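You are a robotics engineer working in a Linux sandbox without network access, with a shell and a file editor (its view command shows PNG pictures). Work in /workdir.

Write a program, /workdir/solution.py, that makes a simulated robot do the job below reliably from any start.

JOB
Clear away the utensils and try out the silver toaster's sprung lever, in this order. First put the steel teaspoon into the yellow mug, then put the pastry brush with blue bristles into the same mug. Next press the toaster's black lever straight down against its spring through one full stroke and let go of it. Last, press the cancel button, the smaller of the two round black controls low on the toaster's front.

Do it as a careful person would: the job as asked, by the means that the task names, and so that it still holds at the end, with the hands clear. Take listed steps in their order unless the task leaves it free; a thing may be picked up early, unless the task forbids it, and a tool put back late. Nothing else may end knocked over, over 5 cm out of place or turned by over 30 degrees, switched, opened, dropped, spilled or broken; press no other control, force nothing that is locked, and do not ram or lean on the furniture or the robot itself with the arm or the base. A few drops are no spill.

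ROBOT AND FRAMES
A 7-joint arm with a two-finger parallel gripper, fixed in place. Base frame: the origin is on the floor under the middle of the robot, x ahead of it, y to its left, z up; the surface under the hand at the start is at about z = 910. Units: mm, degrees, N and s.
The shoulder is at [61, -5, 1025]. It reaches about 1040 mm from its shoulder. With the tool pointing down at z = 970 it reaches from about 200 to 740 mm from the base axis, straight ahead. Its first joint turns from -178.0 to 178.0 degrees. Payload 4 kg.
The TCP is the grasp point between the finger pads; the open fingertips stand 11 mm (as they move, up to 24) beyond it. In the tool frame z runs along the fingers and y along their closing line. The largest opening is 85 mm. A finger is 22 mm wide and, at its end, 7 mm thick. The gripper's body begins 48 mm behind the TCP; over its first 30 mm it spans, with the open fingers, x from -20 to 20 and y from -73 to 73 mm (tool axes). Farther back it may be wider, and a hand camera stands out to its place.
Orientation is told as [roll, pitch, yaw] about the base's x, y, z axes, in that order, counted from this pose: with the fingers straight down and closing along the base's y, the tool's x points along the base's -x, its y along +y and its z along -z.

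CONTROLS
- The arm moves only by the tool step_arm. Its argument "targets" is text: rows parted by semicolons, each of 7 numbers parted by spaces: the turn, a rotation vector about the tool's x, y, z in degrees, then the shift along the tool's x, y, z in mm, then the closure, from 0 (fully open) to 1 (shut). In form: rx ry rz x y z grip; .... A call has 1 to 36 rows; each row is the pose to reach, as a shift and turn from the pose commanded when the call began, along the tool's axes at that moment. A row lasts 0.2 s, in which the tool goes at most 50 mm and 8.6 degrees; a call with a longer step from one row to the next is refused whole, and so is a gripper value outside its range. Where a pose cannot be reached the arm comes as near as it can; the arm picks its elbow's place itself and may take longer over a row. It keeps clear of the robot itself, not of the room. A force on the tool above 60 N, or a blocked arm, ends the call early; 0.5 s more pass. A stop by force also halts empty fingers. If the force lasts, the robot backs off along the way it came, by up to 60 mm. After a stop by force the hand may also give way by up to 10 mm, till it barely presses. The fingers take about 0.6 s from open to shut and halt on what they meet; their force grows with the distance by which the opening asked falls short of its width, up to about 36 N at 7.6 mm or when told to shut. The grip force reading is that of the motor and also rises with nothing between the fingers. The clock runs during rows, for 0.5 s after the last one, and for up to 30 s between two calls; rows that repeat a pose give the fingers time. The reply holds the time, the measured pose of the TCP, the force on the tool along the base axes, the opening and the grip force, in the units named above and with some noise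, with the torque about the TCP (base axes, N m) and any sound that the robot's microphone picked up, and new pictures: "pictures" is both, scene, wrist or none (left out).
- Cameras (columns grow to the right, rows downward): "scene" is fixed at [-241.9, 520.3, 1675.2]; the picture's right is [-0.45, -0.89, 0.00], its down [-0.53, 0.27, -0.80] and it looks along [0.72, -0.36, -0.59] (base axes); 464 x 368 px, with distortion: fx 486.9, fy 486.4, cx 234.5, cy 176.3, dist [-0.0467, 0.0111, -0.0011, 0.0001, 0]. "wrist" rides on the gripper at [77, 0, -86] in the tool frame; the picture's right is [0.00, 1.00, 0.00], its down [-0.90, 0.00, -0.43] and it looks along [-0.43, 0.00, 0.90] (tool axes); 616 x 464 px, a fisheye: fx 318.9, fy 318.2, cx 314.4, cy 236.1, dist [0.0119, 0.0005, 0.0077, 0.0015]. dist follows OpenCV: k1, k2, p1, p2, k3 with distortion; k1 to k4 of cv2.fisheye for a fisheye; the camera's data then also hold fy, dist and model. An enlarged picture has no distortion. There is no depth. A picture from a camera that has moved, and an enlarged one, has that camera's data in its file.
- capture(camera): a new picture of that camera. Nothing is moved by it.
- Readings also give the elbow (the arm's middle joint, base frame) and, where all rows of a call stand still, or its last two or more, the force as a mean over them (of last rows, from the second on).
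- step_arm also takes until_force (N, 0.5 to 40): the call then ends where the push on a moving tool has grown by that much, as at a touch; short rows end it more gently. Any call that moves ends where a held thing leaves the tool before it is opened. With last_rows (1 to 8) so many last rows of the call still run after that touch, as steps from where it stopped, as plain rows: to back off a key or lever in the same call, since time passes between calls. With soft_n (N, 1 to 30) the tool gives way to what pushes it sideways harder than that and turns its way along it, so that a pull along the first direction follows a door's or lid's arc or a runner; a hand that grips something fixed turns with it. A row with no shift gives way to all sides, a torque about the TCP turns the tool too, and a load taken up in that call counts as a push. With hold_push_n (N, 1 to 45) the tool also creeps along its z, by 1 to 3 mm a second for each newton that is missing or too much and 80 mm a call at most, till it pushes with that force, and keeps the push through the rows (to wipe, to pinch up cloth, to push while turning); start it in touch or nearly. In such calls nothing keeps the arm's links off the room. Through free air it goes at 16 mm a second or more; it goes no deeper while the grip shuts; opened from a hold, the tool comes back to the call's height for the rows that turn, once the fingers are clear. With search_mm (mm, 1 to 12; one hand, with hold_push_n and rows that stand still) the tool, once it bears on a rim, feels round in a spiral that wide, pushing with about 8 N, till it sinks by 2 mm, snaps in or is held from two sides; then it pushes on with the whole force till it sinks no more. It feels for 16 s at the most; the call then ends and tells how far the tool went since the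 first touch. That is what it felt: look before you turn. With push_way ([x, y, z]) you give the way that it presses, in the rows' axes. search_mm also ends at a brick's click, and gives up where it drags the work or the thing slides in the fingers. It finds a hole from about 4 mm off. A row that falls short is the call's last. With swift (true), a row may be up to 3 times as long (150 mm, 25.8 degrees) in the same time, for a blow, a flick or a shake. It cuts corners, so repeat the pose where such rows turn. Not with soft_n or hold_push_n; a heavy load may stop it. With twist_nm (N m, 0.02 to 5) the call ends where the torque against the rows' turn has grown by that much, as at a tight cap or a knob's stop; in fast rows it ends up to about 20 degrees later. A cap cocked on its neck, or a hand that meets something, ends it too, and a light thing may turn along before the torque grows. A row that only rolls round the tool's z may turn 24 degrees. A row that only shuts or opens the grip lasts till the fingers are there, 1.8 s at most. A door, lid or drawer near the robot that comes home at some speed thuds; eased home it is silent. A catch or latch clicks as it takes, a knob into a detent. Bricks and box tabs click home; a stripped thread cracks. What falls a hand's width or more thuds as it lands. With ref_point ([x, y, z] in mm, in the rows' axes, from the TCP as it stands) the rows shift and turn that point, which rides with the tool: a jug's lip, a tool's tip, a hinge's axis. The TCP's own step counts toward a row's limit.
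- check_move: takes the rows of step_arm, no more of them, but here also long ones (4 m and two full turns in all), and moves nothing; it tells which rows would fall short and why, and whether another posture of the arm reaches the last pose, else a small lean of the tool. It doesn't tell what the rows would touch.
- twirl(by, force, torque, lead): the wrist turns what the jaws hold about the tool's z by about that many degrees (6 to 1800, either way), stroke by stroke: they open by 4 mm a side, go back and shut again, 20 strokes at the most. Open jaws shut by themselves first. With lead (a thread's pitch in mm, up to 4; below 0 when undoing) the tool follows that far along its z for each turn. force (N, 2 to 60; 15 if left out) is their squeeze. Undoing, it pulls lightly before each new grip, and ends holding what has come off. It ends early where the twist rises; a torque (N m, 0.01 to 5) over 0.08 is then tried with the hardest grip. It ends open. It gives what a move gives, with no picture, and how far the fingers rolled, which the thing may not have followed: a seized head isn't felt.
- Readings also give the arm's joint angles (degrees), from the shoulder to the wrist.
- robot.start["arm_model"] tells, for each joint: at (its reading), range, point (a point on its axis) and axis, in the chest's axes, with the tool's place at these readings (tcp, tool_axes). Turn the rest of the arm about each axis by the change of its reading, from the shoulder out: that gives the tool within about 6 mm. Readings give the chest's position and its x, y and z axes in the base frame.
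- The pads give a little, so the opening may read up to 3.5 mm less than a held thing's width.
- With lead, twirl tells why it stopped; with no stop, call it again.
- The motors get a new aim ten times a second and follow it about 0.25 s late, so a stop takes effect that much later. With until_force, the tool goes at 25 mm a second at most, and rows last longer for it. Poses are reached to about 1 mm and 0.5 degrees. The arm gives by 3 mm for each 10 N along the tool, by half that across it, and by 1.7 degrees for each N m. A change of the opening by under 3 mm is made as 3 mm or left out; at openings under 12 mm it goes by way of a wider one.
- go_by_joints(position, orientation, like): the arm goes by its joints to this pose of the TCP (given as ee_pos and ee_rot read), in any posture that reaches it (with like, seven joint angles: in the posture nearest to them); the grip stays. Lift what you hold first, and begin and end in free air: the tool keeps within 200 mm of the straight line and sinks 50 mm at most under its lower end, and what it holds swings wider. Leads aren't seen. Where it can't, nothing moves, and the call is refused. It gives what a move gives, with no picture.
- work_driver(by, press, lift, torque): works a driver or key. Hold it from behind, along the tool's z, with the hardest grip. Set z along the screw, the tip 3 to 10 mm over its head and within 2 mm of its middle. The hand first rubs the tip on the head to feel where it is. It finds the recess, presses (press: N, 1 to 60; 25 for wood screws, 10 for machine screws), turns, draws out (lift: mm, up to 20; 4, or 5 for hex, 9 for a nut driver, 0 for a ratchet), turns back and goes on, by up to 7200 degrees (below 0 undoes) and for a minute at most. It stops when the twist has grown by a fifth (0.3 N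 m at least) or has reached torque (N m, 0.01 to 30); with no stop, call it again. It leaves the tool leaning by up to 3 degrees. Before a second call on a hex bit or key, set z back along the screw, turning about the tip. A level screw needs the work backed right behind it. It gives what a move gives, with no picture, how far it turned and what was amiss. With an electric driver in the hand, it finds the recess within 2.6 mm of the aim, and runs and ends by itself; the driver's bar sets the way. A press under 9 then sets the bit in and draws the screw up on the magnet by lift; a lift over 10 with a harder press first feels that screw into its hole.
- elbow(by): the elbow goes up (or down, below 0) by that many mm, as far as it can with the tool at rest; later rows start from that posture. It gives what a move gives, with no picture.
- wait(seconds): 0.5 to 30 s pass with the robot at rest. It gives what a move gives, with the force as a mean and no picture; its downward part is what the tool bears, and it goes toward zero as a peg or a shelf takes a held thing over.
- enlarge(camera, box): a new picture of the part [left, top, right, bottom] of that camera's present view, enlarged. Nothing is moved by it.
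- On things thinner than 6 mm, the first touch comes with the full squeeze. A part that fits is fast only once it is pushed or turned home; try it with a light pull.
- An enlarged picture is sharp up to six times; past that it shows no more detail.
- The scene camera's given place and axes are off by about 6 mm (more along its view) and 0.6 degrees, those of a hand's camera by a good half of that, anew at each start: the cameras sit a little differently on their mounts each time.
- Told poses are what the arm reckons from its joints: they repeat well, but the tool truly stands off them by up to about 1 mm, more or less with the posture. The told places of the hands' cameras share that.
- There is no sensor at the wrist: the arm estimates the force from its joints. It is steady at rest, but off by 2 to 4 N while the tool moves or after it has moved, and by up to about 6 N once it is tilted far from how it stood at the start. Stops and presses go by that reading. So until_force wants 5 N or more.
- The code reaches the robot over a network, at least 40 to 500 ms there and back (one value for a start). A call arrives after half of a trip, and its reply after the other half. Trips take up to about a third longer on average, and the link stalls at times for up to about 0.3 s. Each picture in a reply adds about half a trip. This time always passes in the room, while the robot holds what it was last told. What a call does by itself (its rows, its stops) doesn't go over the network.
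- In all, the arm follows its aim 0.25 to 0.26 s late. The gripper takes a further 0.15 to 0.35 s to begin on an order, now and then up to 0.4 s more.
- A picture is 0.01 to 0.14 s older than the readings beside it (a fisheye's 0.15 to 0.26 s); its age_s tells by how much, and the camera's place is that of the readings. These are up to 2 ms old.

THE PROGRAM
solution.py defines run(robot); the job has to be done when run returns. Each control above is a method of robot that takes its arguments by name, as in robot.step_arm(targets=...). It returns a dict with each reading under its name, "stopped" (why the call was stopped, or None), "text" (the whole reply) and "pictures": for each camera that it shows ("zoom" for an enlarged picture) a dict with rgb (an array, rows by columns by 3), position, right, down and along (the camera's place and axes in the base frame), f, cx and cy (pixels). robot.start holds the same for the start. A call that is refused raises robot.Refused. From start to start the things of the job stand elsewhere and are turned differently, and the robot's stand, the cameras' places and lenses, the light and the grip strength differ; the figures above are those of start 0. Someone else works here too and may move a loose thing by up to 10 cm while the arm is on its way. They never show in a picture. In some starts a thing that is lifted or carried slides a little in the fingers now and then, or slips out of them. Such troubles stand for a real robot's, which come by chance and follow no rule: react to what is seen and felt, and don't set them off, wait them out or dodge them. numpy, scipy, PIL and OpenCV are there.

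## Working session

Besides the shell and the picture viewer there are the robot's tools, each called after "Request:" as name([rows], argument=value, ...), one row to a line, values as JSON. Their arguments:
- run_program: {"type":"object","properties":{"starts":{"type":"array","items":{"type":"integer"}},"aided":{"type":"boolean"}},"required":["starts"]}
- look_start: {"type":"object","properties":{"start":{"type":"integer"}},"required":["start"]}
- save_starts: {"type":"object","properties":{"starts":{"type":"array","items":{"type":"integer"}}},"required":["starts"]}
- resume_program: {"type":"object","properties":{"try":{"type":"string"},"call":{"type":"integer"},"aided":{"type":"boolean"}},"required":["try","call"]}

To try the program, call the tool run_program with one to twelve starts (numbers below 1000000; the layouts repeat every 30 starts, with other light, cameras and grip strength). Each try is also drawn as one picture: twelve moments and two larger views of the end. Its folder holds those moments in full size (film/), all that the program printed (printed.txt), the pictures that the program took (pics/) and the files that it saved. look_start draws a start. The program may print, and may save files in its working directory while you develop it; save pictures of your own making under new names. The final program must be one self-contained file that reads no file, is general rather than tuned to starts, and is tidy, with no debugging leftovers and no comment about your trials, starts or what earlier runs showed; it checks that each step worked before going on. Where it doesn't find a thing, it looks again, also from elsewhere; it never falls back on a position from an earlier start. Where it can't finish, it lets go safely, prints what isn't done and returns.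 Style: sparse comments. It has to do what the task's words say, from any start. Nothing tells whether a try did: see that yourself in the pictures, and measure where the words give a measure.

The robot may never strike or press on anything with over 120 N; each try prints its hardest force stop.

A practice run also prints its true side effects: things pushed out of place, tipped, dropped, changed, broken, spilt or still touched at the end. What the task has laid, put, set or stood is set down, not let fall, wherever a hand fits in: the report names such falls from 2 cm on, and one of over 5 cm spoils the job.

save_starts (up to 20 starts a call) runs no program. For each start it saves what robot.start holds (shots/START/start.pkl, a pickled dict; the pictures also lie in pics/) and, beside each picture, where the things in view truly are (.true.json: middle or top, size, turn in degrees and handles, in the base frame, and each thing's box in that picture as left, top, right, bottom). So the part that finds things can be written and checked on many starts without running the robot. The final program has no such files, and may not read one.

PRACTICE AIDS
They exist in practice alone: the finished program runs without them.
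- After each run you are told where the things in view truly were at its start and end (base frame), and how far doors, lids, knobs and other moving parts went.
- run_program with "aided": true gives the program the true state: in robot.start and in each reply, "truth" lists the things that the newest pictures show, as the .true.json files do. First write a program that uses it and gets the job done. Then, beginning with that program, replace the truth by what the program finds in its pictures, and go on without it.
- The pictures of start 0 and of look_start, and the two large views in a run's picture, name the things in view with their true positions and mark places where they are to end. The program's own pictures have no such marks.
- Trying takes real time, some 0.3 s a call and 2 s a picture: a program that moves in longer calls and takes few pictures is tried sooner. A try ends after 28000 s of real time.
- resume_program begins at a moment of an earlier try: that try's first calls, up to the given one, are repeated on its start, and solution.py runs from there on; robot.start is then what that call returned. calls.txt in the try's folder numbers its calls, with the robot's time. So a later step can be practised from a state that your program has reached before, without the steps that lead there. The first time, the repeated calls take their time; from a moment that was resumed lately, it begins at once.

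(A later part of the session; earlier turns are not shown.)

```bash
cd /workdir/dev; cat p4_job.py; cat p5_log.py; cat p2_truth.py
```

```text
# ---------------------------------------------------------------- the job

class Job:
    def __init__(self, robot):
        self.arm = Arm(robot)
        self.world = World()
        self.planner = Planner(self.arm, self.world)
        self.lookouts = lookouts(self.arm.kinematics.points[1], self.world.counter)
        self.held = None
        self.last_place = {}
        self.failed_grips = []
        self.decoys = []

    def look(self):
        self.arm.rest(2, pictures="wrist")
        return View(self.arm.reading)

    def go(self, plans):
        plan = self.planner.reach(plans, self.held)
        if plan is None and self.planner.rank(plans):
            self.unwind()
            plan = self.planner.reach(plans, self.held)
        if plan is None:
            raise Blocked("there is no clear way for the hand")
        return plan

    def unwind(self):
        """Brings the arm back to an easy posture in free air."""
        poses = [shifted(pose, -down * UP) for pose in self.lookouts for down in (0, 80, 160)]
        plans = [Plan([pose, pose], np.linalg.norm(pose[:3] - self.arm.position) / 300
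                      + tightness(self.world.clearance(pose, hand_spheres(MAX_OPENING)), 100)) for pose in poses]
        if self.planner.reach(plans, self.held) is None and self.held is None:
            self.arm.rise_to(self.world.counter + 310)
            self.arm.change_posture(min(self.lookouts, key=lambda p: np.linalg.norm(p[:3] - self.arm.position)))

    def look_at(self, target, distance):
        self.go(view_plans(self.world, target, distance))
        return self.look()

    def survey(self):
        arm, world, views = self.arm, self.world, []
        # The hand is first turned the way that brings its last joint to the middle.
        arm.move(*subdivide([arm.pose, arm.pose - [0, 0, 0, 0.7 * arm.joints[6], 0, 0]], 2))
        for aside in (0.0, 17.0):
            for pose in self.lookouts[::-1] if aside else self.lookouts:
                arm.move(np.r_[yaw_matrix(aside) @ pose[:3], pose[3] + aside, pose[4:]])
                views.append(self.look())
            world.toaster = find_toaster(views, world)
            if world.toaster is not None:
                world.edges = find_edges(views, world)
                world.kettle, world.kettle_handle = find_kettle(views, world)
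                if self.update_mug(views):
                    break
        else:
            raise Failure("the toaster or the mug was not found")
        for item in (SPOON, BRUSH):
            self.update_lying(item, views)

    def update_mug(self, views, near=None):
        found = find_mug(views, self.world, near)
        if found:
            self.world.mug, self.world.mug_handle = found
        return bool(found)

    def update_lying(self, item, views, near=None):
        lie = find_lying(item, views, self.world, near, self.decoys)
        if lie is None:
            self.world.lying.pop(item, None)
        else:
            self.world.lying[item] = lie
            self.last_place[item] = lie.back(item.length / 2)
        return lie

    def views_around(self, place):
        """Ever more pictures, the first ones from over the place."""
        views, above = [], view_plans(self.world, np.r_[place[:2], self.world.counter], 330)
        order = sorted(self.lookouts, key=lambda pose: np.linalg.norm(pose[:3] - place))
        for plans in [above] + [[Plan([pose, pose])] for pose in order]:
            if self.planner.reach(plans, self.held):
                views.append(self.look())
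                yield views

    def find_mug_again(self):
        for views in self.views_around(self.world.mug_foot()):
            if self.update_mug(views):
                return
        raise Failure("the mug was not found again")

    def stands_in_mug(self, item):
        """Looks into the mug from two sides, and notes how the utensil stands in it."""
        world = self.world
        views = [self.look()]
        views.append(self.look_at(world.mug_foot() + MUG_HEIGHT * UP, 260))
        if not self.update_mug(views, world.mug):
            self.find_mug_again()
            views = [self.look_at(world.mug_foot() + MUG_HEIGHT * UP, 260)]
        lie = find_standing(item, views, world)
        world.in_mug.pop(item, None)
        if lie is not None:
            world.in_mug[item] = lie
        return lie is not None

    def search(self, item):
        place = self.last_place.get(item, self.world.from_toaster(KNOB))
        self.arm.open_to(MAX_OPENING)
        for views in self.views_around(place):
            self.update_mug(views[-1:], self.world.mug)
            if self.update_lying(item, views):
                return
        raise Failure(f"the {item.name} was not found")

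    def pick_up(self, item):
        """One attempt; it ends with empty fingers where the utensil has moved or was missed."""
        arm, world = self.arm, self.world
        arm.open_to(item.opening)
        grip = self.go(grasp_plans(world, item, self.failed_grips)).choice
        arm.open_to(grip.opening(item))
        for height in (24, 0):
            before, view = world.lying[item], self.look()
            self.update_mug([view], world.mug)
            lie = self.update_lying(item, [view], before)
            pose = None if lie is None else grip.pose(item, lie)
            if lie is None or lie.moved_from(before, item.length) > 18 or grip_room(world, item, grip, pose) < 4:
                arm.move(shifted(arm.pose, 70 * UP * (height == 0)))
                return
            arm.move(shifted(pose, max(height, 16) * UP), mm=20)
        if self.lower_fingers(pose, lie):
            arm.open_to(0)
            if item.gripped[0] < arm.width < item.gripped[1]:
                self.held = Held(item, grip.lie(item), grip)
                del world.lying[item]
                arm.move(shifted(pose, 45 * UP), mm=12)
                return self.check_hold(self.look())
            arm.open_to(grip.opening(item))
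        self.failed_grips.append(grip)
        arm.move(shifted(pose, 90 * UP), mm=20)

    def lower_fingers(self, pose, lie):
        """Down to the counter, or to just over the toaster; False if something is in the way."""
        arm = self.arm
        on_toaster = lie.tip[2] > self.world.counter + TOASTER_HEIGHT
        goal = shifted(pose, (1.5 if on_toaster else -7.0) * UP)
        arm.feel(shifted(pose, 5 * UP), 6, 3.0)
        for _ in range(2):
            if not arm.feel(goal, 5, 1.0) or arm.position[2] < pose[2] + 2 + 2 * on_toaster:
                return True
        return False

    def check_hold(self, view):
        held = self.held
        if self.arm.width < held.item.gripped[0]:
            raise Interrupted("the utensil slipped out")
        held.lie = find_held(held, view)

    def set_down(self):
        arm, held = self.arm, self.held
        plan = self.go(set_down_plans(self.world, held, arm.to_base(held.lie).back(held.item.length / 2)))
        arm.feel(shifted(plan.poses[1], 8 * UP), 6, 3.0)
        arm.feel(shifted(plan.poses[1], -8 * UP), 5, 1.0)
        self.let_go()
        self.world.lying[held.item] = plan.choice
        arm.move(shifted(arm.pose, 80 * UP), mm=20)

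    def let_go(self):
        held, self.held = self.held, None
        self.last_place[held.item] = self.arm.to_base(held.lie).back(held.item.length / 2)
        self.arm.open_to(held.item.opening)

    def tip_offset(self):
        return np.linalg.norm(self.arm.to_base(self.held.lie).tip[:2] - self.world.mug)

    def put_in_mug(self):
        """One attempt; the utensil stays in the fingers where the mug is not as expected."""
        arm, world, held = self.arm, self.world, self.held
        choice = self.go(mug_plans(world, held)).choice
        for stage in (0, 2):
            before, view = world.mug, self.look()
            self.check_hold(view)
            if not self.update_mug([view], before):
                return self.find_mug_again()
            if np.linalg.norm(world.mug - before) > 15 or not held.suits_mug:
                return
            poses = mug_poses(world, held, *choice)
            arm.move(*poses[stage + 1 - stage // 2:3], mm=15, degrees=5)
        entry, mouth, floor, away = poses[2:]
        blocked = (arm.feel(mouth, 6, 5.0) or arm.feel(shifted(floor, 12 * UP), 6, 4.0))
        if not blocked or arm.position[2] < floor[2] + 25:
            arm.feel(shifted(floor, -12 * UP), 5, 1.5)
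        view = self.look()
        self.check_hold(view)
        self.update_mug([view], world.mug)
        if arm.to_base(held.lie).tip[2] > world.counter + MUG_FLOOR + 16 or self.tip_offset() > MUG_BORE:
            return arm.move(shifted(arm.pose, (entry[2] - arm.pose[2]) * UP), mm=12)
        world.in_mug[held.item] = arm.to_base(held.lie)
        world.in_mug[held.item].tip -= world.mug_foot()
        self.let_go()
        arm.move(arm.pose + away - floor, mm=15)
        self.stands_in_mug(held.item)

    def recover(self):
        """After a move that ended early: notes a lost utensil, and rises clear."""
        arm, world, held = self.arm, self.world, self.held
        arm.rest(5)
        lost = held is not None and arm.width < held.item.gripped[0]
        if lost:
            self.let_go()
        with suppress(Interrupted):
            arm.move(shifted(arm.pose, 30 * UP), mm=12)
        if lost and np.linalg.norm(self.last_place[held.item][:2] - world.mug) < 150:
            self.stands_in_mug(held.item)

    def keep_trying(self, attempt, times):
        """Repeats an attempt until it reports that its step is done."""
        trouble, stopped = "it did not work", False
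        for _ in range(times):
            try:
                if stopped:
                    stopped = False
                    self.recover()
                if attempt():
                    return
            except Interrupted as error:
                trouble, stopped = str(error), True
        raise Failure(trouble)

    def stow(self, item):
        def attempt():
            if self.held is None and item not in self.world.in_mug:
                if item not in self.world.lying:
                    self.search(item)
                self.pick_up(item)
            if self.held is not None:
                self.put_in_mug() if self.held.suits_mug else self.set_down()
            return item in self.world.in_mug

        self.failed_grips, self.decoys = [], []
        self.keep_trying(attempt, 16)

    def inspect_toaster(self):
        world = self.world
        self.go(front_view_plans(world))
        view = self.look()
        world.toaster, world.lever_down = refine_toaster([view], world)
        self.update_mug([view], world.mug)
        return view

    def press_lever(self):
        arm, world = self.arm, self.world

        def attempt():
            front = self.inspect_toaster()
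            if world.lever_down:
                return True
            choice = self.go(lever_plans(world)).choice
            world.toaster, _ = refine_toaster([front, self.look()], world)
            over, top, bottom = lever_poses(world, *choice)
            arm.move(over, shifted(top, 8 * UP), mm=15)
            if not arm.feel(shifted(bottom, 6 * UP), 13, 4.0):
                arm.feel(shifted(bottom, -14 * UP), 8, 1.0)
            arm.move(over, mm=12)

        arm.open_to(0)
        self.keep_trying(attempt, 5)

    def press_cancel(self):
        arm, world = self.arm, self.world

        def attempt():
            choice = self.go(button_plans(world)).choice
            world.toaster, _ = refine_toaster([self.look()], world)
            before, close, home = button_poses(world, *choice)
            arm.move(before, close, mm=12)
            arm.feel(shifted(home, 8 * level(world.toaster[2])), 8, 1.0)
            arm.move(close, before, mm=12)
            self.inspect_toaster()
            return not world.lever_down

        self.keep_trying(attempt, 4)

    def withdraw(self):
        if self.held is not None:
            with suppress(Failure, Interrupted):
                self.set_down()
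        if self.world.toaster is not None:
            with suppress(Failure, Interrupted):
                self.unwind()


def run(robot):
    job = Job(robot)
    steps = [("find the toaster and the mug", job.survey),
             ("put the teaspoon into the mug", lambda: job.stow(SPOON)),
             ("put the pastry brush into the mug", lambda: job.stow(BRUSH)),
             ("press the toaster's lever", job.press_lever),
             ("press the cancel button", job.press_cancel)]
    for done, (_, step) in enumerate(steps):
        try:
            step()
        except (Failure, Interrupted, robot.Refused) as error:
            print(f"Not done: {'; '.join(name for name, _ in steps[done:])} ({error}).")
            break
    job.withdraw()


# ---- development logging
import builtins, pickle, time, traceback, zlib
_LOG = open('log.txt', 'w', buffering=1)
def log(*a): builtins.print(*a, file=_LOG)
_views = []
def _fmt(x):
    if isinstance(x, Lie): return f"Lie({np.round(x.tip,1).tolist()} yaw {bearing(x.axis):.1f} z {x.axis[2]:.2f})"
    if isinstance(x, np.ndarray): return str(np.round(x, 1).tolist())
    if isinstance(x, (tuple, list)): return '(' + ', '.join(map(_fmt, x)) + ')'
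    if isinstance(x, dict): return '{' + ', '.join(f'{k}:{_fmt(v)}' for k, v in x.items()) + '}'
    if isinstance(x, Plan): return f"Plan({x.cost:.1f} {_fmt(x.choice)})"
    if isinstance(x, Grip): return f"Grip(h{x.hold:.0f} t{x.tilt} b{x.bank} o{x.offset}{' F' if x.flipped else ''})"
    if isinstance(x, Utensil): return x.name
    if isinstance(x, float): return f'{x:.1f}'
    return str(x)
def _state(arm):
    r = arm.reading
    return f"t={r['t']} {np.round(arm.position,1).tolist()} {arm.pose[3:].round().astype(int).tolist()} F={arm.force.round().astype(int).tolist()} w={r['grip_width']} q={arm.joints.round().astype(int).tolist()} {r.get('sound') or ''} {(r['stopped'] or '')[:50]}"
def _wrap(owner, name, state=None):
    f = getattr(owner, name) if not isinstance(owner, dict) else owner[name]
    def g(*a, **k):
        t0 = time.process_time()
        args = ' '.join(_fmt(x) for x in a if isinstance(x, (Utensil, int, float)))
        if state == 'enter': log(f'> {name} {args}')
        try: r = f(*a, **k)
        except Exception as e:
            log(f'  {name} raised {type(e).__name__} {str(e)[:80]}'); raise
        if state != 'enter': log(f"  {name} {args} -> {_fmt(r)} {state(a[0]) if state else ''} [{time.process_time()-t0:.1f}s]")
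        return r
    if isinstance(owner, dict): owner[name] = g
    else: setattr(owner, name, g)
for _n in ('survey', 'search', 'pick_up', 'set_down', 'put_in_mug', 'recover', 'stands_in_mug', 'press_lever', 'press_cancel', 'withdraw', 'unwind', 'find_mug_again', 'rake', 'drag_clear'):
    if hasattr(Job, _n): _wrap(Job, _n, 'enter')
for _n in ('feel', 'open_to', 'change_posture'): _wrap(Arm, _n, _state)
_wrap(Planner, 'reach', lambda p: _state(p.arm))
for _n in ('find_toaster', 'refine_toaster', 'find_edges', 'find_kettle', 'find_mug', 'find_lying', 'find_held', 'find_standing'):
    if _n in globals(): _wrap(globals(), _n)
_can = Arm.can_follow
def _can_follow(self, w):
    r = _can(self, w)
    if not r: log('  check_move refused')
    return r
Arm.can_follow = _can_follow
_look = Job.look
def _logged_look(self):
    v = _look(self); r = dict(self.arm.reading); r.pop('text', None)
    pic = dict(r['pictures']['wrist']); pic['png'] = cv2.imencode('.png', pic.pop('rgb'))[1]; r['pictures'] = {'wrist': pic}
    stack = [f.name for f in traceback.extract_stack()[:-1] if f.name not in ('g', 'attempt', 'keep_trying', '<lambda>')]
    w = self.world
    _views.append(dict(reading=r, tag=stack[-2:], held=None if not self.held else (self.held.item.name, self.held.lie.tip, self.held.lie.axis),
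                       mug=w.mug, toaster=w.toaster, lever=w.lever_down))
    s = ''
    for t in r.get('truth', []):
        if self.held and t['name'] == self.held.item.name:
            A = measured_axes(r); c = (np.array(t['centre']) - self.arm.position) @ A; h = (np.array(t['handles'][0]) - self.arm.position) @ A
            s += f" held c={c.round().tolist()} h={h.round().tolist()} tilt={t['tilt']} z={t['foot_top_z']}"
        elif t['name'] in (SPOON.name, BRUSH.name, 'mug') and stack[-1] != 'survey': s += f" {t['name'][:3]}={t['centre']},{t['yaw']},{t['tilt']}"
        elif t['name'] == 'toaster lever' and abs(t['now']) > 1: s += f" lever={t['now']}"
    log(f"  look {len(_views)-1} {stack[-1]} t={r['t']}{s}")
    return v
Job.look = _logged_look
_run = run
def run(robot):
    try: _run(robot)
    except Exception: log(traceback.format_exc()); raise
    finally: pickle.dump(_views, open('views.pkl', 'wb'))


class View:
    def __init__(self, reading):
        self.reading = reading; self.truth = {t['name']: t for t in reading.get('truth', [])}
def _t(views, name):
    for v in views[::-1]:
        if name in v.truth: return v.truth[name]
def find_toaster(views, world):
    t = _t(views, 'toaster lever'); d = np.array(t['centre']) - t['handles'][0]; yaw = bearing(d)
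    return np.r_[(np.array(t['handles'][0]) + 150 * level(yaw))[:2], yaw]
def refine_toaster(views, world):
    t = _t(views, 'toaster lever')
    return world.toaster, (LEVER_STROKE if t['now'] > 40 else 0.0) if t else world.lever_down
def find_edges(views, w):
    yaw = w.toaster[2]
    return {n: (level(yaw + a), o + level(yaw + a)[:2] @ w.toaster[:2]) for n, a, o in (('back', 0, 248), ('left', 90, 345), ('front', 180, 358))}
def find_kettle(views, w): return w.from_toaster(np.array([5., -482, 0]))[:2], w.toaster[2] - 80
def find_mug(views, w, near=None):
    t = _t(views, 'mug')
    if t: return (np.array(t['centre']) - 18.5 * level(t['yaw']))[:2], t['yaw']
def find_lying(item, views, w, near=None, decoys=()):
    t = _t(views, item.name)
    if t is None: return None
    ax = level(t['yaw'])
    if (np.array(t['centre']) - t['handles'][0]) @ ax < 0: ax = -ax
    return Lie(np.r_[t['centre'][:2], (910 if t['foot_top_z'][0] < 1000 else 1100) + item.handle_height] + ax * item.length / 2, ax)
def find_held(held, view): return held.lie
def find_standing(item, views, w):
    t = _t(views, item.name)
    if t is None or np.linalg.norm(t['centre'][:2] - w.mug) > 45: return None
    ax = unit(np.array(t['centre']) - t['handles'][0])
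    return Lie(t['centre'] + ax * item.length / 2 - w.mug_foot(), ax)
```

```bash
cd /workdir/dev; cat s1_view.py s2_room.py
```

```text
# ---------------------------------------------------------------- pictures

OUTLINE_POINTS = 40


def ramp(x, low, high):
    return np.clip((x - low) / (high - low), 0, 1)


def blur(image, sigma):
    return cv2.GaussianBlur(image, (0, 0), sigma)


def sample(image, pixels):
    """Values at the pixels; NaN outside the picture."""
    flat = np.float32(pixels).reshape(-1, 2)
    padded = np.resize(flat, (len(flat) // 1000 + 1, 1000, 2))
    values = cv2.remap(image, padded, None, cv2.INTER_LINEAR, borderValue=[np.nan] * 4)
    return values.reshape(-1, *image.shape[2:])[:len(flat)].reshape(pixels.shape[:-1] + image.shape[2:])


class View:
    """A picture of the hand camera as maps of shade and colour, which are NaN where the hand hides the room."""

    def __init__(self, reading, mount_error=(0.0, 0.0, 0.0)):
        picture = reading["pictures"]["wrist"]
        self.tcp, self.tool = np.array(reading["ee_pos"], float), measured_axes(reading)
        self.opening = reading["grip_width"]
        self.eye = picture["position"] + self.tool @ mount_error
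        self.axes = np.column_stack([picture[name] for name in ("right", "down", "along")])
        self.focal = np.array([picture["f"], picture["fy"]])
        self.centre = np.array([picture["cx"], picture["cy"]])
        self.lens = np.r_[picture["dist"][::-1], 1.0]

        rgb = np.float32(picture["rgb"])
        self.hidden = self.hand_mask(rgb.shape[:2]) | self.lens_corners(rgb)
        white = self.white(rgb[~self.hidden])
        rgb = rgb / white
        self.brightness = rgb.mean(2)
        red, green, blue = np.moveaxis(blur(np.minimum(rgb, 255 / white.max()), 0.8), 2, 0)
        warmth = (red - blue) / (red + 0.12)
        hue = (green - blue) / np.maximum(red - blue, 0.02)
        self.dark = self.masked(ramp(rgb.max(2), 0.65, 0.3))
        self.yellow = self.masked(ramp(warmth, 0.08, 0.3) * ramp(hue, 0.58, 0.7))
        self.wood = self.masked(ramp(warmth, 0.12, 0.33) * ramp(hue, 0.7, 0.58))
        self.blue = self.masked(ramp((blue - red) / (blue + 0.12), 0.1, 0.3))

        shade = np.log(self.brightness + 0.08)
        down, right = np.gradient(blur(shade, 0.7) - blur(shade, 2.5))
        xx, yy, xy = (blur(part, 0.9) for part in (right * right, down * down, right * down))
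        energy = xx + yy + 0.015 ** 2
        self.shade, self.busy = self.masked(shade), self.masked((xx + yy) / energy)
        self.grain = np.dstack([self.masked((xx - yy) / energy), self.masked(2 * xy / energy)])

    def masked(self, image):
        return np.float32(np.where(self.hidden, np.nan, image))

    @staticmethod
    def white(colours):
        """The colour of the pale surfaces that fill most of the picture."""
        brightness = colours.sum(1)
        low, high = np.percentile(brightness, [35, 90])
        pale = colours[(brightness >= low) & (brightness <= high)]
        unclipped = colours[(brightness >= 0.6 * low) & (colours.max(1) < 248)]
        tint = np.median(unclipped / (unclipped.mean(1, keepdims=True) + 1), 0)
        return np.float32(tint * np.median(pale.mean(1)) + 1)

    @staticmethod
    def lens_corners(rgb):
        labels = ndimage.label(rgb.max(2) < 14)[0]
        corners = labels[[0, 0, -1, -1], [0, -1, 0, -1]]
        return ndimage.binary_dilation(np.isin(labels, corners[corners > 0]), iterations=6)

    def hand_mask(self, shape):
        spheres = np.vstack([finger_spheres(self.opening), hand_spheres(self.opening), beads((12, -26, -59), (12, 26, -59), 15, 0.5)])
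        spheres = spheres[(spheres[:, 0] < 30) & (spheres[:, 2] > -100)]
        centres = self.tcp + spheres[:, :3] @ self.tool.T
        mask = np.zeros(shape, np.uint8)
        for (u, v), radius in zip(self.project(centres), spheres[:, 3] / self.pixel_size(centres)):
            cv2.circle(mask, (int(u), int(v)), int(1.05 * radius + 4), 1, -1)
        return mask > 0

    def without(self, covered):
        """This view with the edges in and next to some of its pixels left out."""
        view, blank = copy(self), np.float32(np.where(ndimage.maximum_filter(covered, 9), np.nan, 0))
        view.busy, view.grain = self.busy + blank, self.grain + blank[..., None]
        return view

    def pixel_size(self, points):
        return np.linalg.norm(points - self.eye, axis=-1) / self.focal[0]

    def project(self, points):
        local = (points - self.eye) @ self.axes
        radius = np.hypot(local[..., 0], local[..., 1]) + 1e-9
        angle = np.minimum(np.arctan2(radius, local[..., 2]), 1.5)
        stretch = angle * np.polyval(self.lens, angle ** 2) / radius
        return self.centre + self.focal * local[..., :2] * stretch[..., None]

    def read(self, name, points):
        return sample(getattr(self, name), self.project(points))


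def box(low, high):
    return np.array(list(product(*zip(low, high))), float)


def cylinder(foot, radius, height):
    return np.vstack([disc(foot, radius), disc(foot + height * UP, radius)])


def disc(centre, radius, axes=(0, 1)):
    points = np.tile(np.asarray(centre, float), (24, 1))
    points[:, axes] += radius * level(np.arange(0.0, 360, 15))[:, :2]
    return points


class Outline:
    """Points on the outlines of convex bodies, with the ways that lead out of them in a picture."""

    def __init__(self, view, bodies, count=OUTLINE_POINTS):
        self.view, points, ways, hulls = view, [], [], []
        for corners in bodies:
            rays = unit(corners - view.eye)
            frame = Rotation.align_vectors([UP], [unit(rays.mean(0))])[0].apply(rays)
            order = cv2.convexHull(np.float32(frame[:, :2] / frame[:, 2:]), returnPoints=False)[:, 0]
            order = np.r_[order, order[0]]
            length = np.r_[0, np.cumsum(np.linalg.norm(np.diff(rays[order], axis=0), axis=1))]
            stops = (np.arange(count) + [[0.5], [0.51]]) * length[-1] / count
            here, ahead = np.stack([np.interp(stops, length, c) for c in corners[order].T], -1)
            pixels = view.project(here)
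            points.append(here)
            ways.append(unit(view.project(ahead) - pixels)[:, ::-1] * [1, -1])
            hulls.append(np.float32(pixels))
            ways[-1] *= np.sign(((pixels - pixels.mean(0)) * ways[-1]).sum())
        self.points, self.ways = np.vstack(points), np.vstack(ways)
        free = [all(cv2.pointPolygonTest(hull, pixel.tolist(), False) < 0 for hull in hulls)
                for pixel in np.vstack(hulls) + 2 * self.ways]
        self.points, self.ways = self.points[free], self.ways[free]

    def contrast(self, image, points, bleed=0.0, reaches=(1.0, 2.2)):
        """How much higher the image is inside than outside when the outline lies on these points."""
        pixels = self.view.project(points) + bleed * self.ways
        steps = [sample(image, pixels - r * self.ways) - sample(image, pixels + r * self.ways) for r in reaches]
        return np.mean(steps, 0)


def fit(score, guess, spread, sweep=300, size=30, rounds=20):
    """The best values within a spread round the guess, and their score; `score` takes many rows at once."""
    guess, spread = np.asarray(guess, float), np.asarray(spread, float)
    trials = guess + spread * np.random.default_rng(0).uniform(-1, 1, (sweep, len(guess)))
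    trials[0] = guess
    scores = np.concatenate([score(part) for part in np.array_split(trials, sweep // 1000 + 1)])
    result = optimize.differential_evolution(
        lambda values: -score(values.T), np.column_stack([guess - spread, guess + spread]),
        init=trials[np.argsort(-scores)[:size]], seed=0, strategy="randtobest1bin", maxiter=rounds, tol=1e-4,
        polish=False, vectorized=True, updating="deferred")
    return result.x, -result.fun


# ---------------------------------------------------------------- finding the toaster, the counter and the mug

def find_mount_error(views):
    """How far the camera sits from its stated place, judged by where it shows the wide open fingers."""
    view, half, tip = views[0], MAX_OPENING / 2, fingertip(MAX_OPENING)
    pads = [box((-11.0, side * half, tip - 37), (8.4, side * (half + 7.5), tip)) for side in (-1, 1)]
    outline = Outline(view, [view.tcp + pad @ view.tool.T for pad in pads], 80)
    local = (outline.points - view.tcp) @ view.tool
    free = (local[:, 2] > tip - 8) | ((local[:, 0] < 0) & (local[:, 2] > tip - 33))
    gloom = -np.log(np.mean([view.brightness for view in views], 0) + 0.08)
    error = np.zeros(3)
    for spread, reaches in ((13.0, (2, 5, 9)), (3.0, (1, 2))):
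        def score(errors):
            steps = outline.contrast(gloom, outline.points - (errors @ view.tool.T)[:, None], 0, reaches)
            return np.tanh(steps[:, free]).mean(1)
        error = fit(score, error, [spread] * 3, 1000)[0]
    return error


def floor_grid(step, height, centre=(450.0, 0.0), half=(650.0, 900.0)):
    x, y = np.meshgrid(*[np.arange(c - h, c + h + 1, step) for c, h in zip(centre, half)], indexing="ij")
    return np.dstack([x, y, np.full_like(x, height)])


def overlay(views, name, points):
    """A map's mean at the points, in which near views count most; zero where none sees them."""
    values = np.array([view.read(name, points) for view in views])
    weights = np.array([view.pixel_size(points) ** -2 for view in views]) * np.isfinite(values)
    return np.float32(np.nansum(values * weights, 0) / (weights.sum(0) + 1e-6))


def peaks(image, count, apart):
    rows, columns = np.nonzero((image == ndimage.maximum_filter(image, apart)) & (image > 0))
    order = np.argsort(-image[rows, columns])[:count]
    return list(zip(rows[order], columns[order]))


def place(points, poses, height):
    """Points of a thing for each of its poses (x, y, yaw) on a level."""
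    ahead, left = level(poses[:, None, 2]), level(poses[:, None, 2] + 90)
    origin = np.column_stack([poses[:, :2], np.full(len(poses), height)])[:, None]
    return origin + points[:, :1] * ahead + points[:, 1:2] * left + points[:, 2:] * UP


def fit_outlines(views, name, bodies, pose, height, spreads):
    """Moves a thing on its level till its bodies stand out best in a map; gives its pose and how well they do."""
    gain, bleed = {"dark": (1.2, 0.0), "yellow": (4.0, 2.3)}[name]
    for spread in spreads:
        origin, turn, outlines = np.r_[pose[:2], height], yaw_matrix(pose[2]), []
        for view in views:
            parts = [origin + body @ turn.T for body in bodies((view.eye - origin) @ turn)]
            if parts and np.isfinite(view.read(name, np.vstack(parts))).any():
                outlines.append(Outline(view, parts))
        if not outlines:
            return pose, 0.0

        def score(poses):
            steps = [outline.contrast(getattr(outline.view, name), place((outline.points - origin) @ turn, poses, height), bleed)
                     for outline in outlines]
            return np.nansum(np.tanh(gain * np.hstack(steps)), 1) / OUTLINE_POINTS
        pose, quality = fit(score, pose, spread, int(60 + 2.5 * spread[0] ** 2))
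    return pose, quality


def toaster_parts(eye, lever_down=0.0):
    """The toaster's black parts that show from an eye in its frame."""
    face, parts = -TOASTER_HALF[0], []
    if eye[2] > TOASTER_HEIGHT + 25:
        parts += [box((-84, 12 * side, TOASTER_HEIGHT), (84, 44 * side, TOASTER_HEIGHT)) for side in (-1, 1)]
    if eye[0] < face + 30:
        parts.append(KNOB - lever_down * UP + box(-KNOB_HALF, KNOB_HALF))
    if eye[0] < face - 40:
        parts.append(box((face, -3.4, 72), (face, 3.4, 166)))
        for centre, radius in ((DIAL, 11.8), (BUTTON, 6.3)):
            parts.append(np.vstack([disc(centre, radius, (1, 2)), disc((face, *centre[1:]), radius, (1, 2))]))
    return parts


def find_toaster(views, world):
    """Looks for the two slots in a bright top, and tells front from back by the controls."""
    step = 6.0
    grid = floor_grid(step, world.counter + TOASTER_HEIGHT)
    dark, patch = overlay(views, "dark", grid), floor_grid(step, 0.0, (0, 0), (144, 144))
    yaws, matches = np.arange(-90.0, 90, 6), []
    for yaw in yaws:
        x, y = np.abs(np.moveaxis(patch @ yaw_matrix(yaw), 2, 0)[:2])
        slots, rim = (x < 84) & (y > 14) & (y < 44), (x < 115) & (y < 70) & ((x > 94) | (y > 54))
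        matches.append(cv2.filter2D(dark, -1, slots / slots.sum() - rim / rim.sum()))
    best = np.argmax(matches, 0)
    guesses = [np.r_[grid[cell][:2], yaws[best[cell]] + turn] for cell in peaks(np.max(matches, 0), 3, 25) for turn in (0, 180)]
    fits = [fit_outlines(views, "dark", toaster_parts, guess, world.counter, [(12, 12, 6)]) for guess in guesses]
    if fits:
        pose = max(fits, key=lambda found: found[1])[0]
        pose, quality = fit_outlines(views, "dark", toaster_parts, pose, world.counter, [(4, 4, 2)])
        if quality > 0.8:
            return np.r_[pose[:2], wrap(pose[2])]
    return None


def refine_toaster(views, world):
    """The toaster's pose and how far down its lever is, from close views of its front; None if it isn't there."""
    fits = []
    for down in (0.0, LEVER_STROKE):
        spreads = [(10, 10, 1.0), (4, 4, 0.3)]
        pose, quality = fit_outlines(views, "dark", lambda eye: toaster_parts(eye, down), world.toaster, world.counter, spreads)
        fits.append((quality, pose, down))
    quality, pose, down = max(fits, key=lambda found: found[0])
    return (pose, down) if quality > 1.2 else None


def find_edges(views, world):
    """The counter's bounds: long lines at its height that run square to the toaster."""
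    edges = {}
    for name, turn, start in (("back", 0, 150), ("left", 90, 160), ("front", 180, 170), ("right", -90, 160)):
        normal, along = level(world.toaster[2] + turn), level(world.toaster[2] + turn + 90)
        span = np.arange(-300.0, 200, 5) * np.sign(turn) if abs(turn) == 90 else np.arange(-450.0, 450, 5)
        offsets = np.arange(start, 700.0, 4)
        points = world.from_toaster(np.zeros(3)) + offsets[:, None, None] * normal - span[:, None] * along
        steps = np.abs([view.read("shade", points + 4 * normal) - view.read("shade", points - 4 * normal) for view in views])
        strength = np.ma.median(np.ma.masked_invalid(steps), 0).filled(0).clip(0, 0.06)
        profile = np.percentile(strength, 30, axis=1)
        if profile.max() > 0.028:
            edges[name] = (normal, points[np.argmax(profile > 0.75 * profile.max()), 0] @ normal)
    return edges


def best_heading(views, name, foot, profile):
    """The side of an upright thing on which a map shows a handle of this profile (radius, height)."""
    headings, profile = np.arange(-180.0, 180, 5), np.asarray(profile, float)
    points = foot + profile[:, :1] * level(headings)[:, None] + profile[:, 1:] * UP
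    return headings[ndimage.gaussian_filter1d(overlay(views, name, points).mean(1), 1.5, mode="wrap").argmax()]


def find_kettle(views, world):
    """A kettle's place and the side of its handle, by its round black lid and base; None if there is none."""
    grid = floor_grid(6.0, world.counter + KETTLE_HEIGHT - 17)
    lid = blur(overlay(views, "dark", grid), 5)
    lid *= (world.inside_counter(grid) > 60) & (box_distance(world.to_toaster(grid)[..., :2], TOASTER_HALF) > 60)
    for cell in peaks(lid * (lid > 0.55), 1, 25):
        base = [np.vstack([disc((0, 0, z), 88.0) for z in (0, 14)])]
        pose, _ = fit_outlines(views, "dark", lambda eye: base, np.r_[grid[cell][:2], 0], world.counter, [(22, 22, 1), (5, 5, 1)])
        profile = [(90, 205), (110, 205), (128, 190), (132, 160), (132, 120), (120, 85)]
        return pose[:2], best_heading(views, "dark", np.r_[pose[:2], world.counter], profile)
    return None


def mug_body(eye):
    return [np.vstack([disc((0, 0, z), r) for r, z in ((MUG_RADIUS - 3.5, 0), (MUG_RADIUS, MUG_HEIGHT))])]


def find_mug(views, world, near=None):
    """The mug's place and the side of its handle; None if it isn't seen."""
    grid = floor_grid(6.0, world.counter + 60)
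    yellow = blur(overlay(views, "yellow", grid) ** 2, 4) * (world.inside_counter(grid) > 10)
    yellow *= world.distance(grid, ("mug", SPOON.name, BRUSH.name)) > 15
    if near is not None:
        yellow *= np.linalg.norm(grid[..., :2] - near, axis=-1) < 170
    guesses = [grid[cell][:2] for cell in peaks(yellow * (yellow > 0.01), 2, 15)] + [near] * (near is not None)
    spreads = [(45, 45, 1), (5, 5, 1)]
    fits = [fit_outlines(views, "yellow", mug_body, np.r_[guess, 0], world.counter, spreads) for guess in guesses]
    pose, quality = max(fits, key=lambda found: found[1], default=(None, 0))
    if quality < 0.0:
        return None
    profile = [(50, 78), (60, 76), (69, 66), (72, 52), (66, 36), (54, 26)]
    return pose[:2], best_heading(views, "yellow", np.r_[pose[:2], world.counter], profile), quality
```

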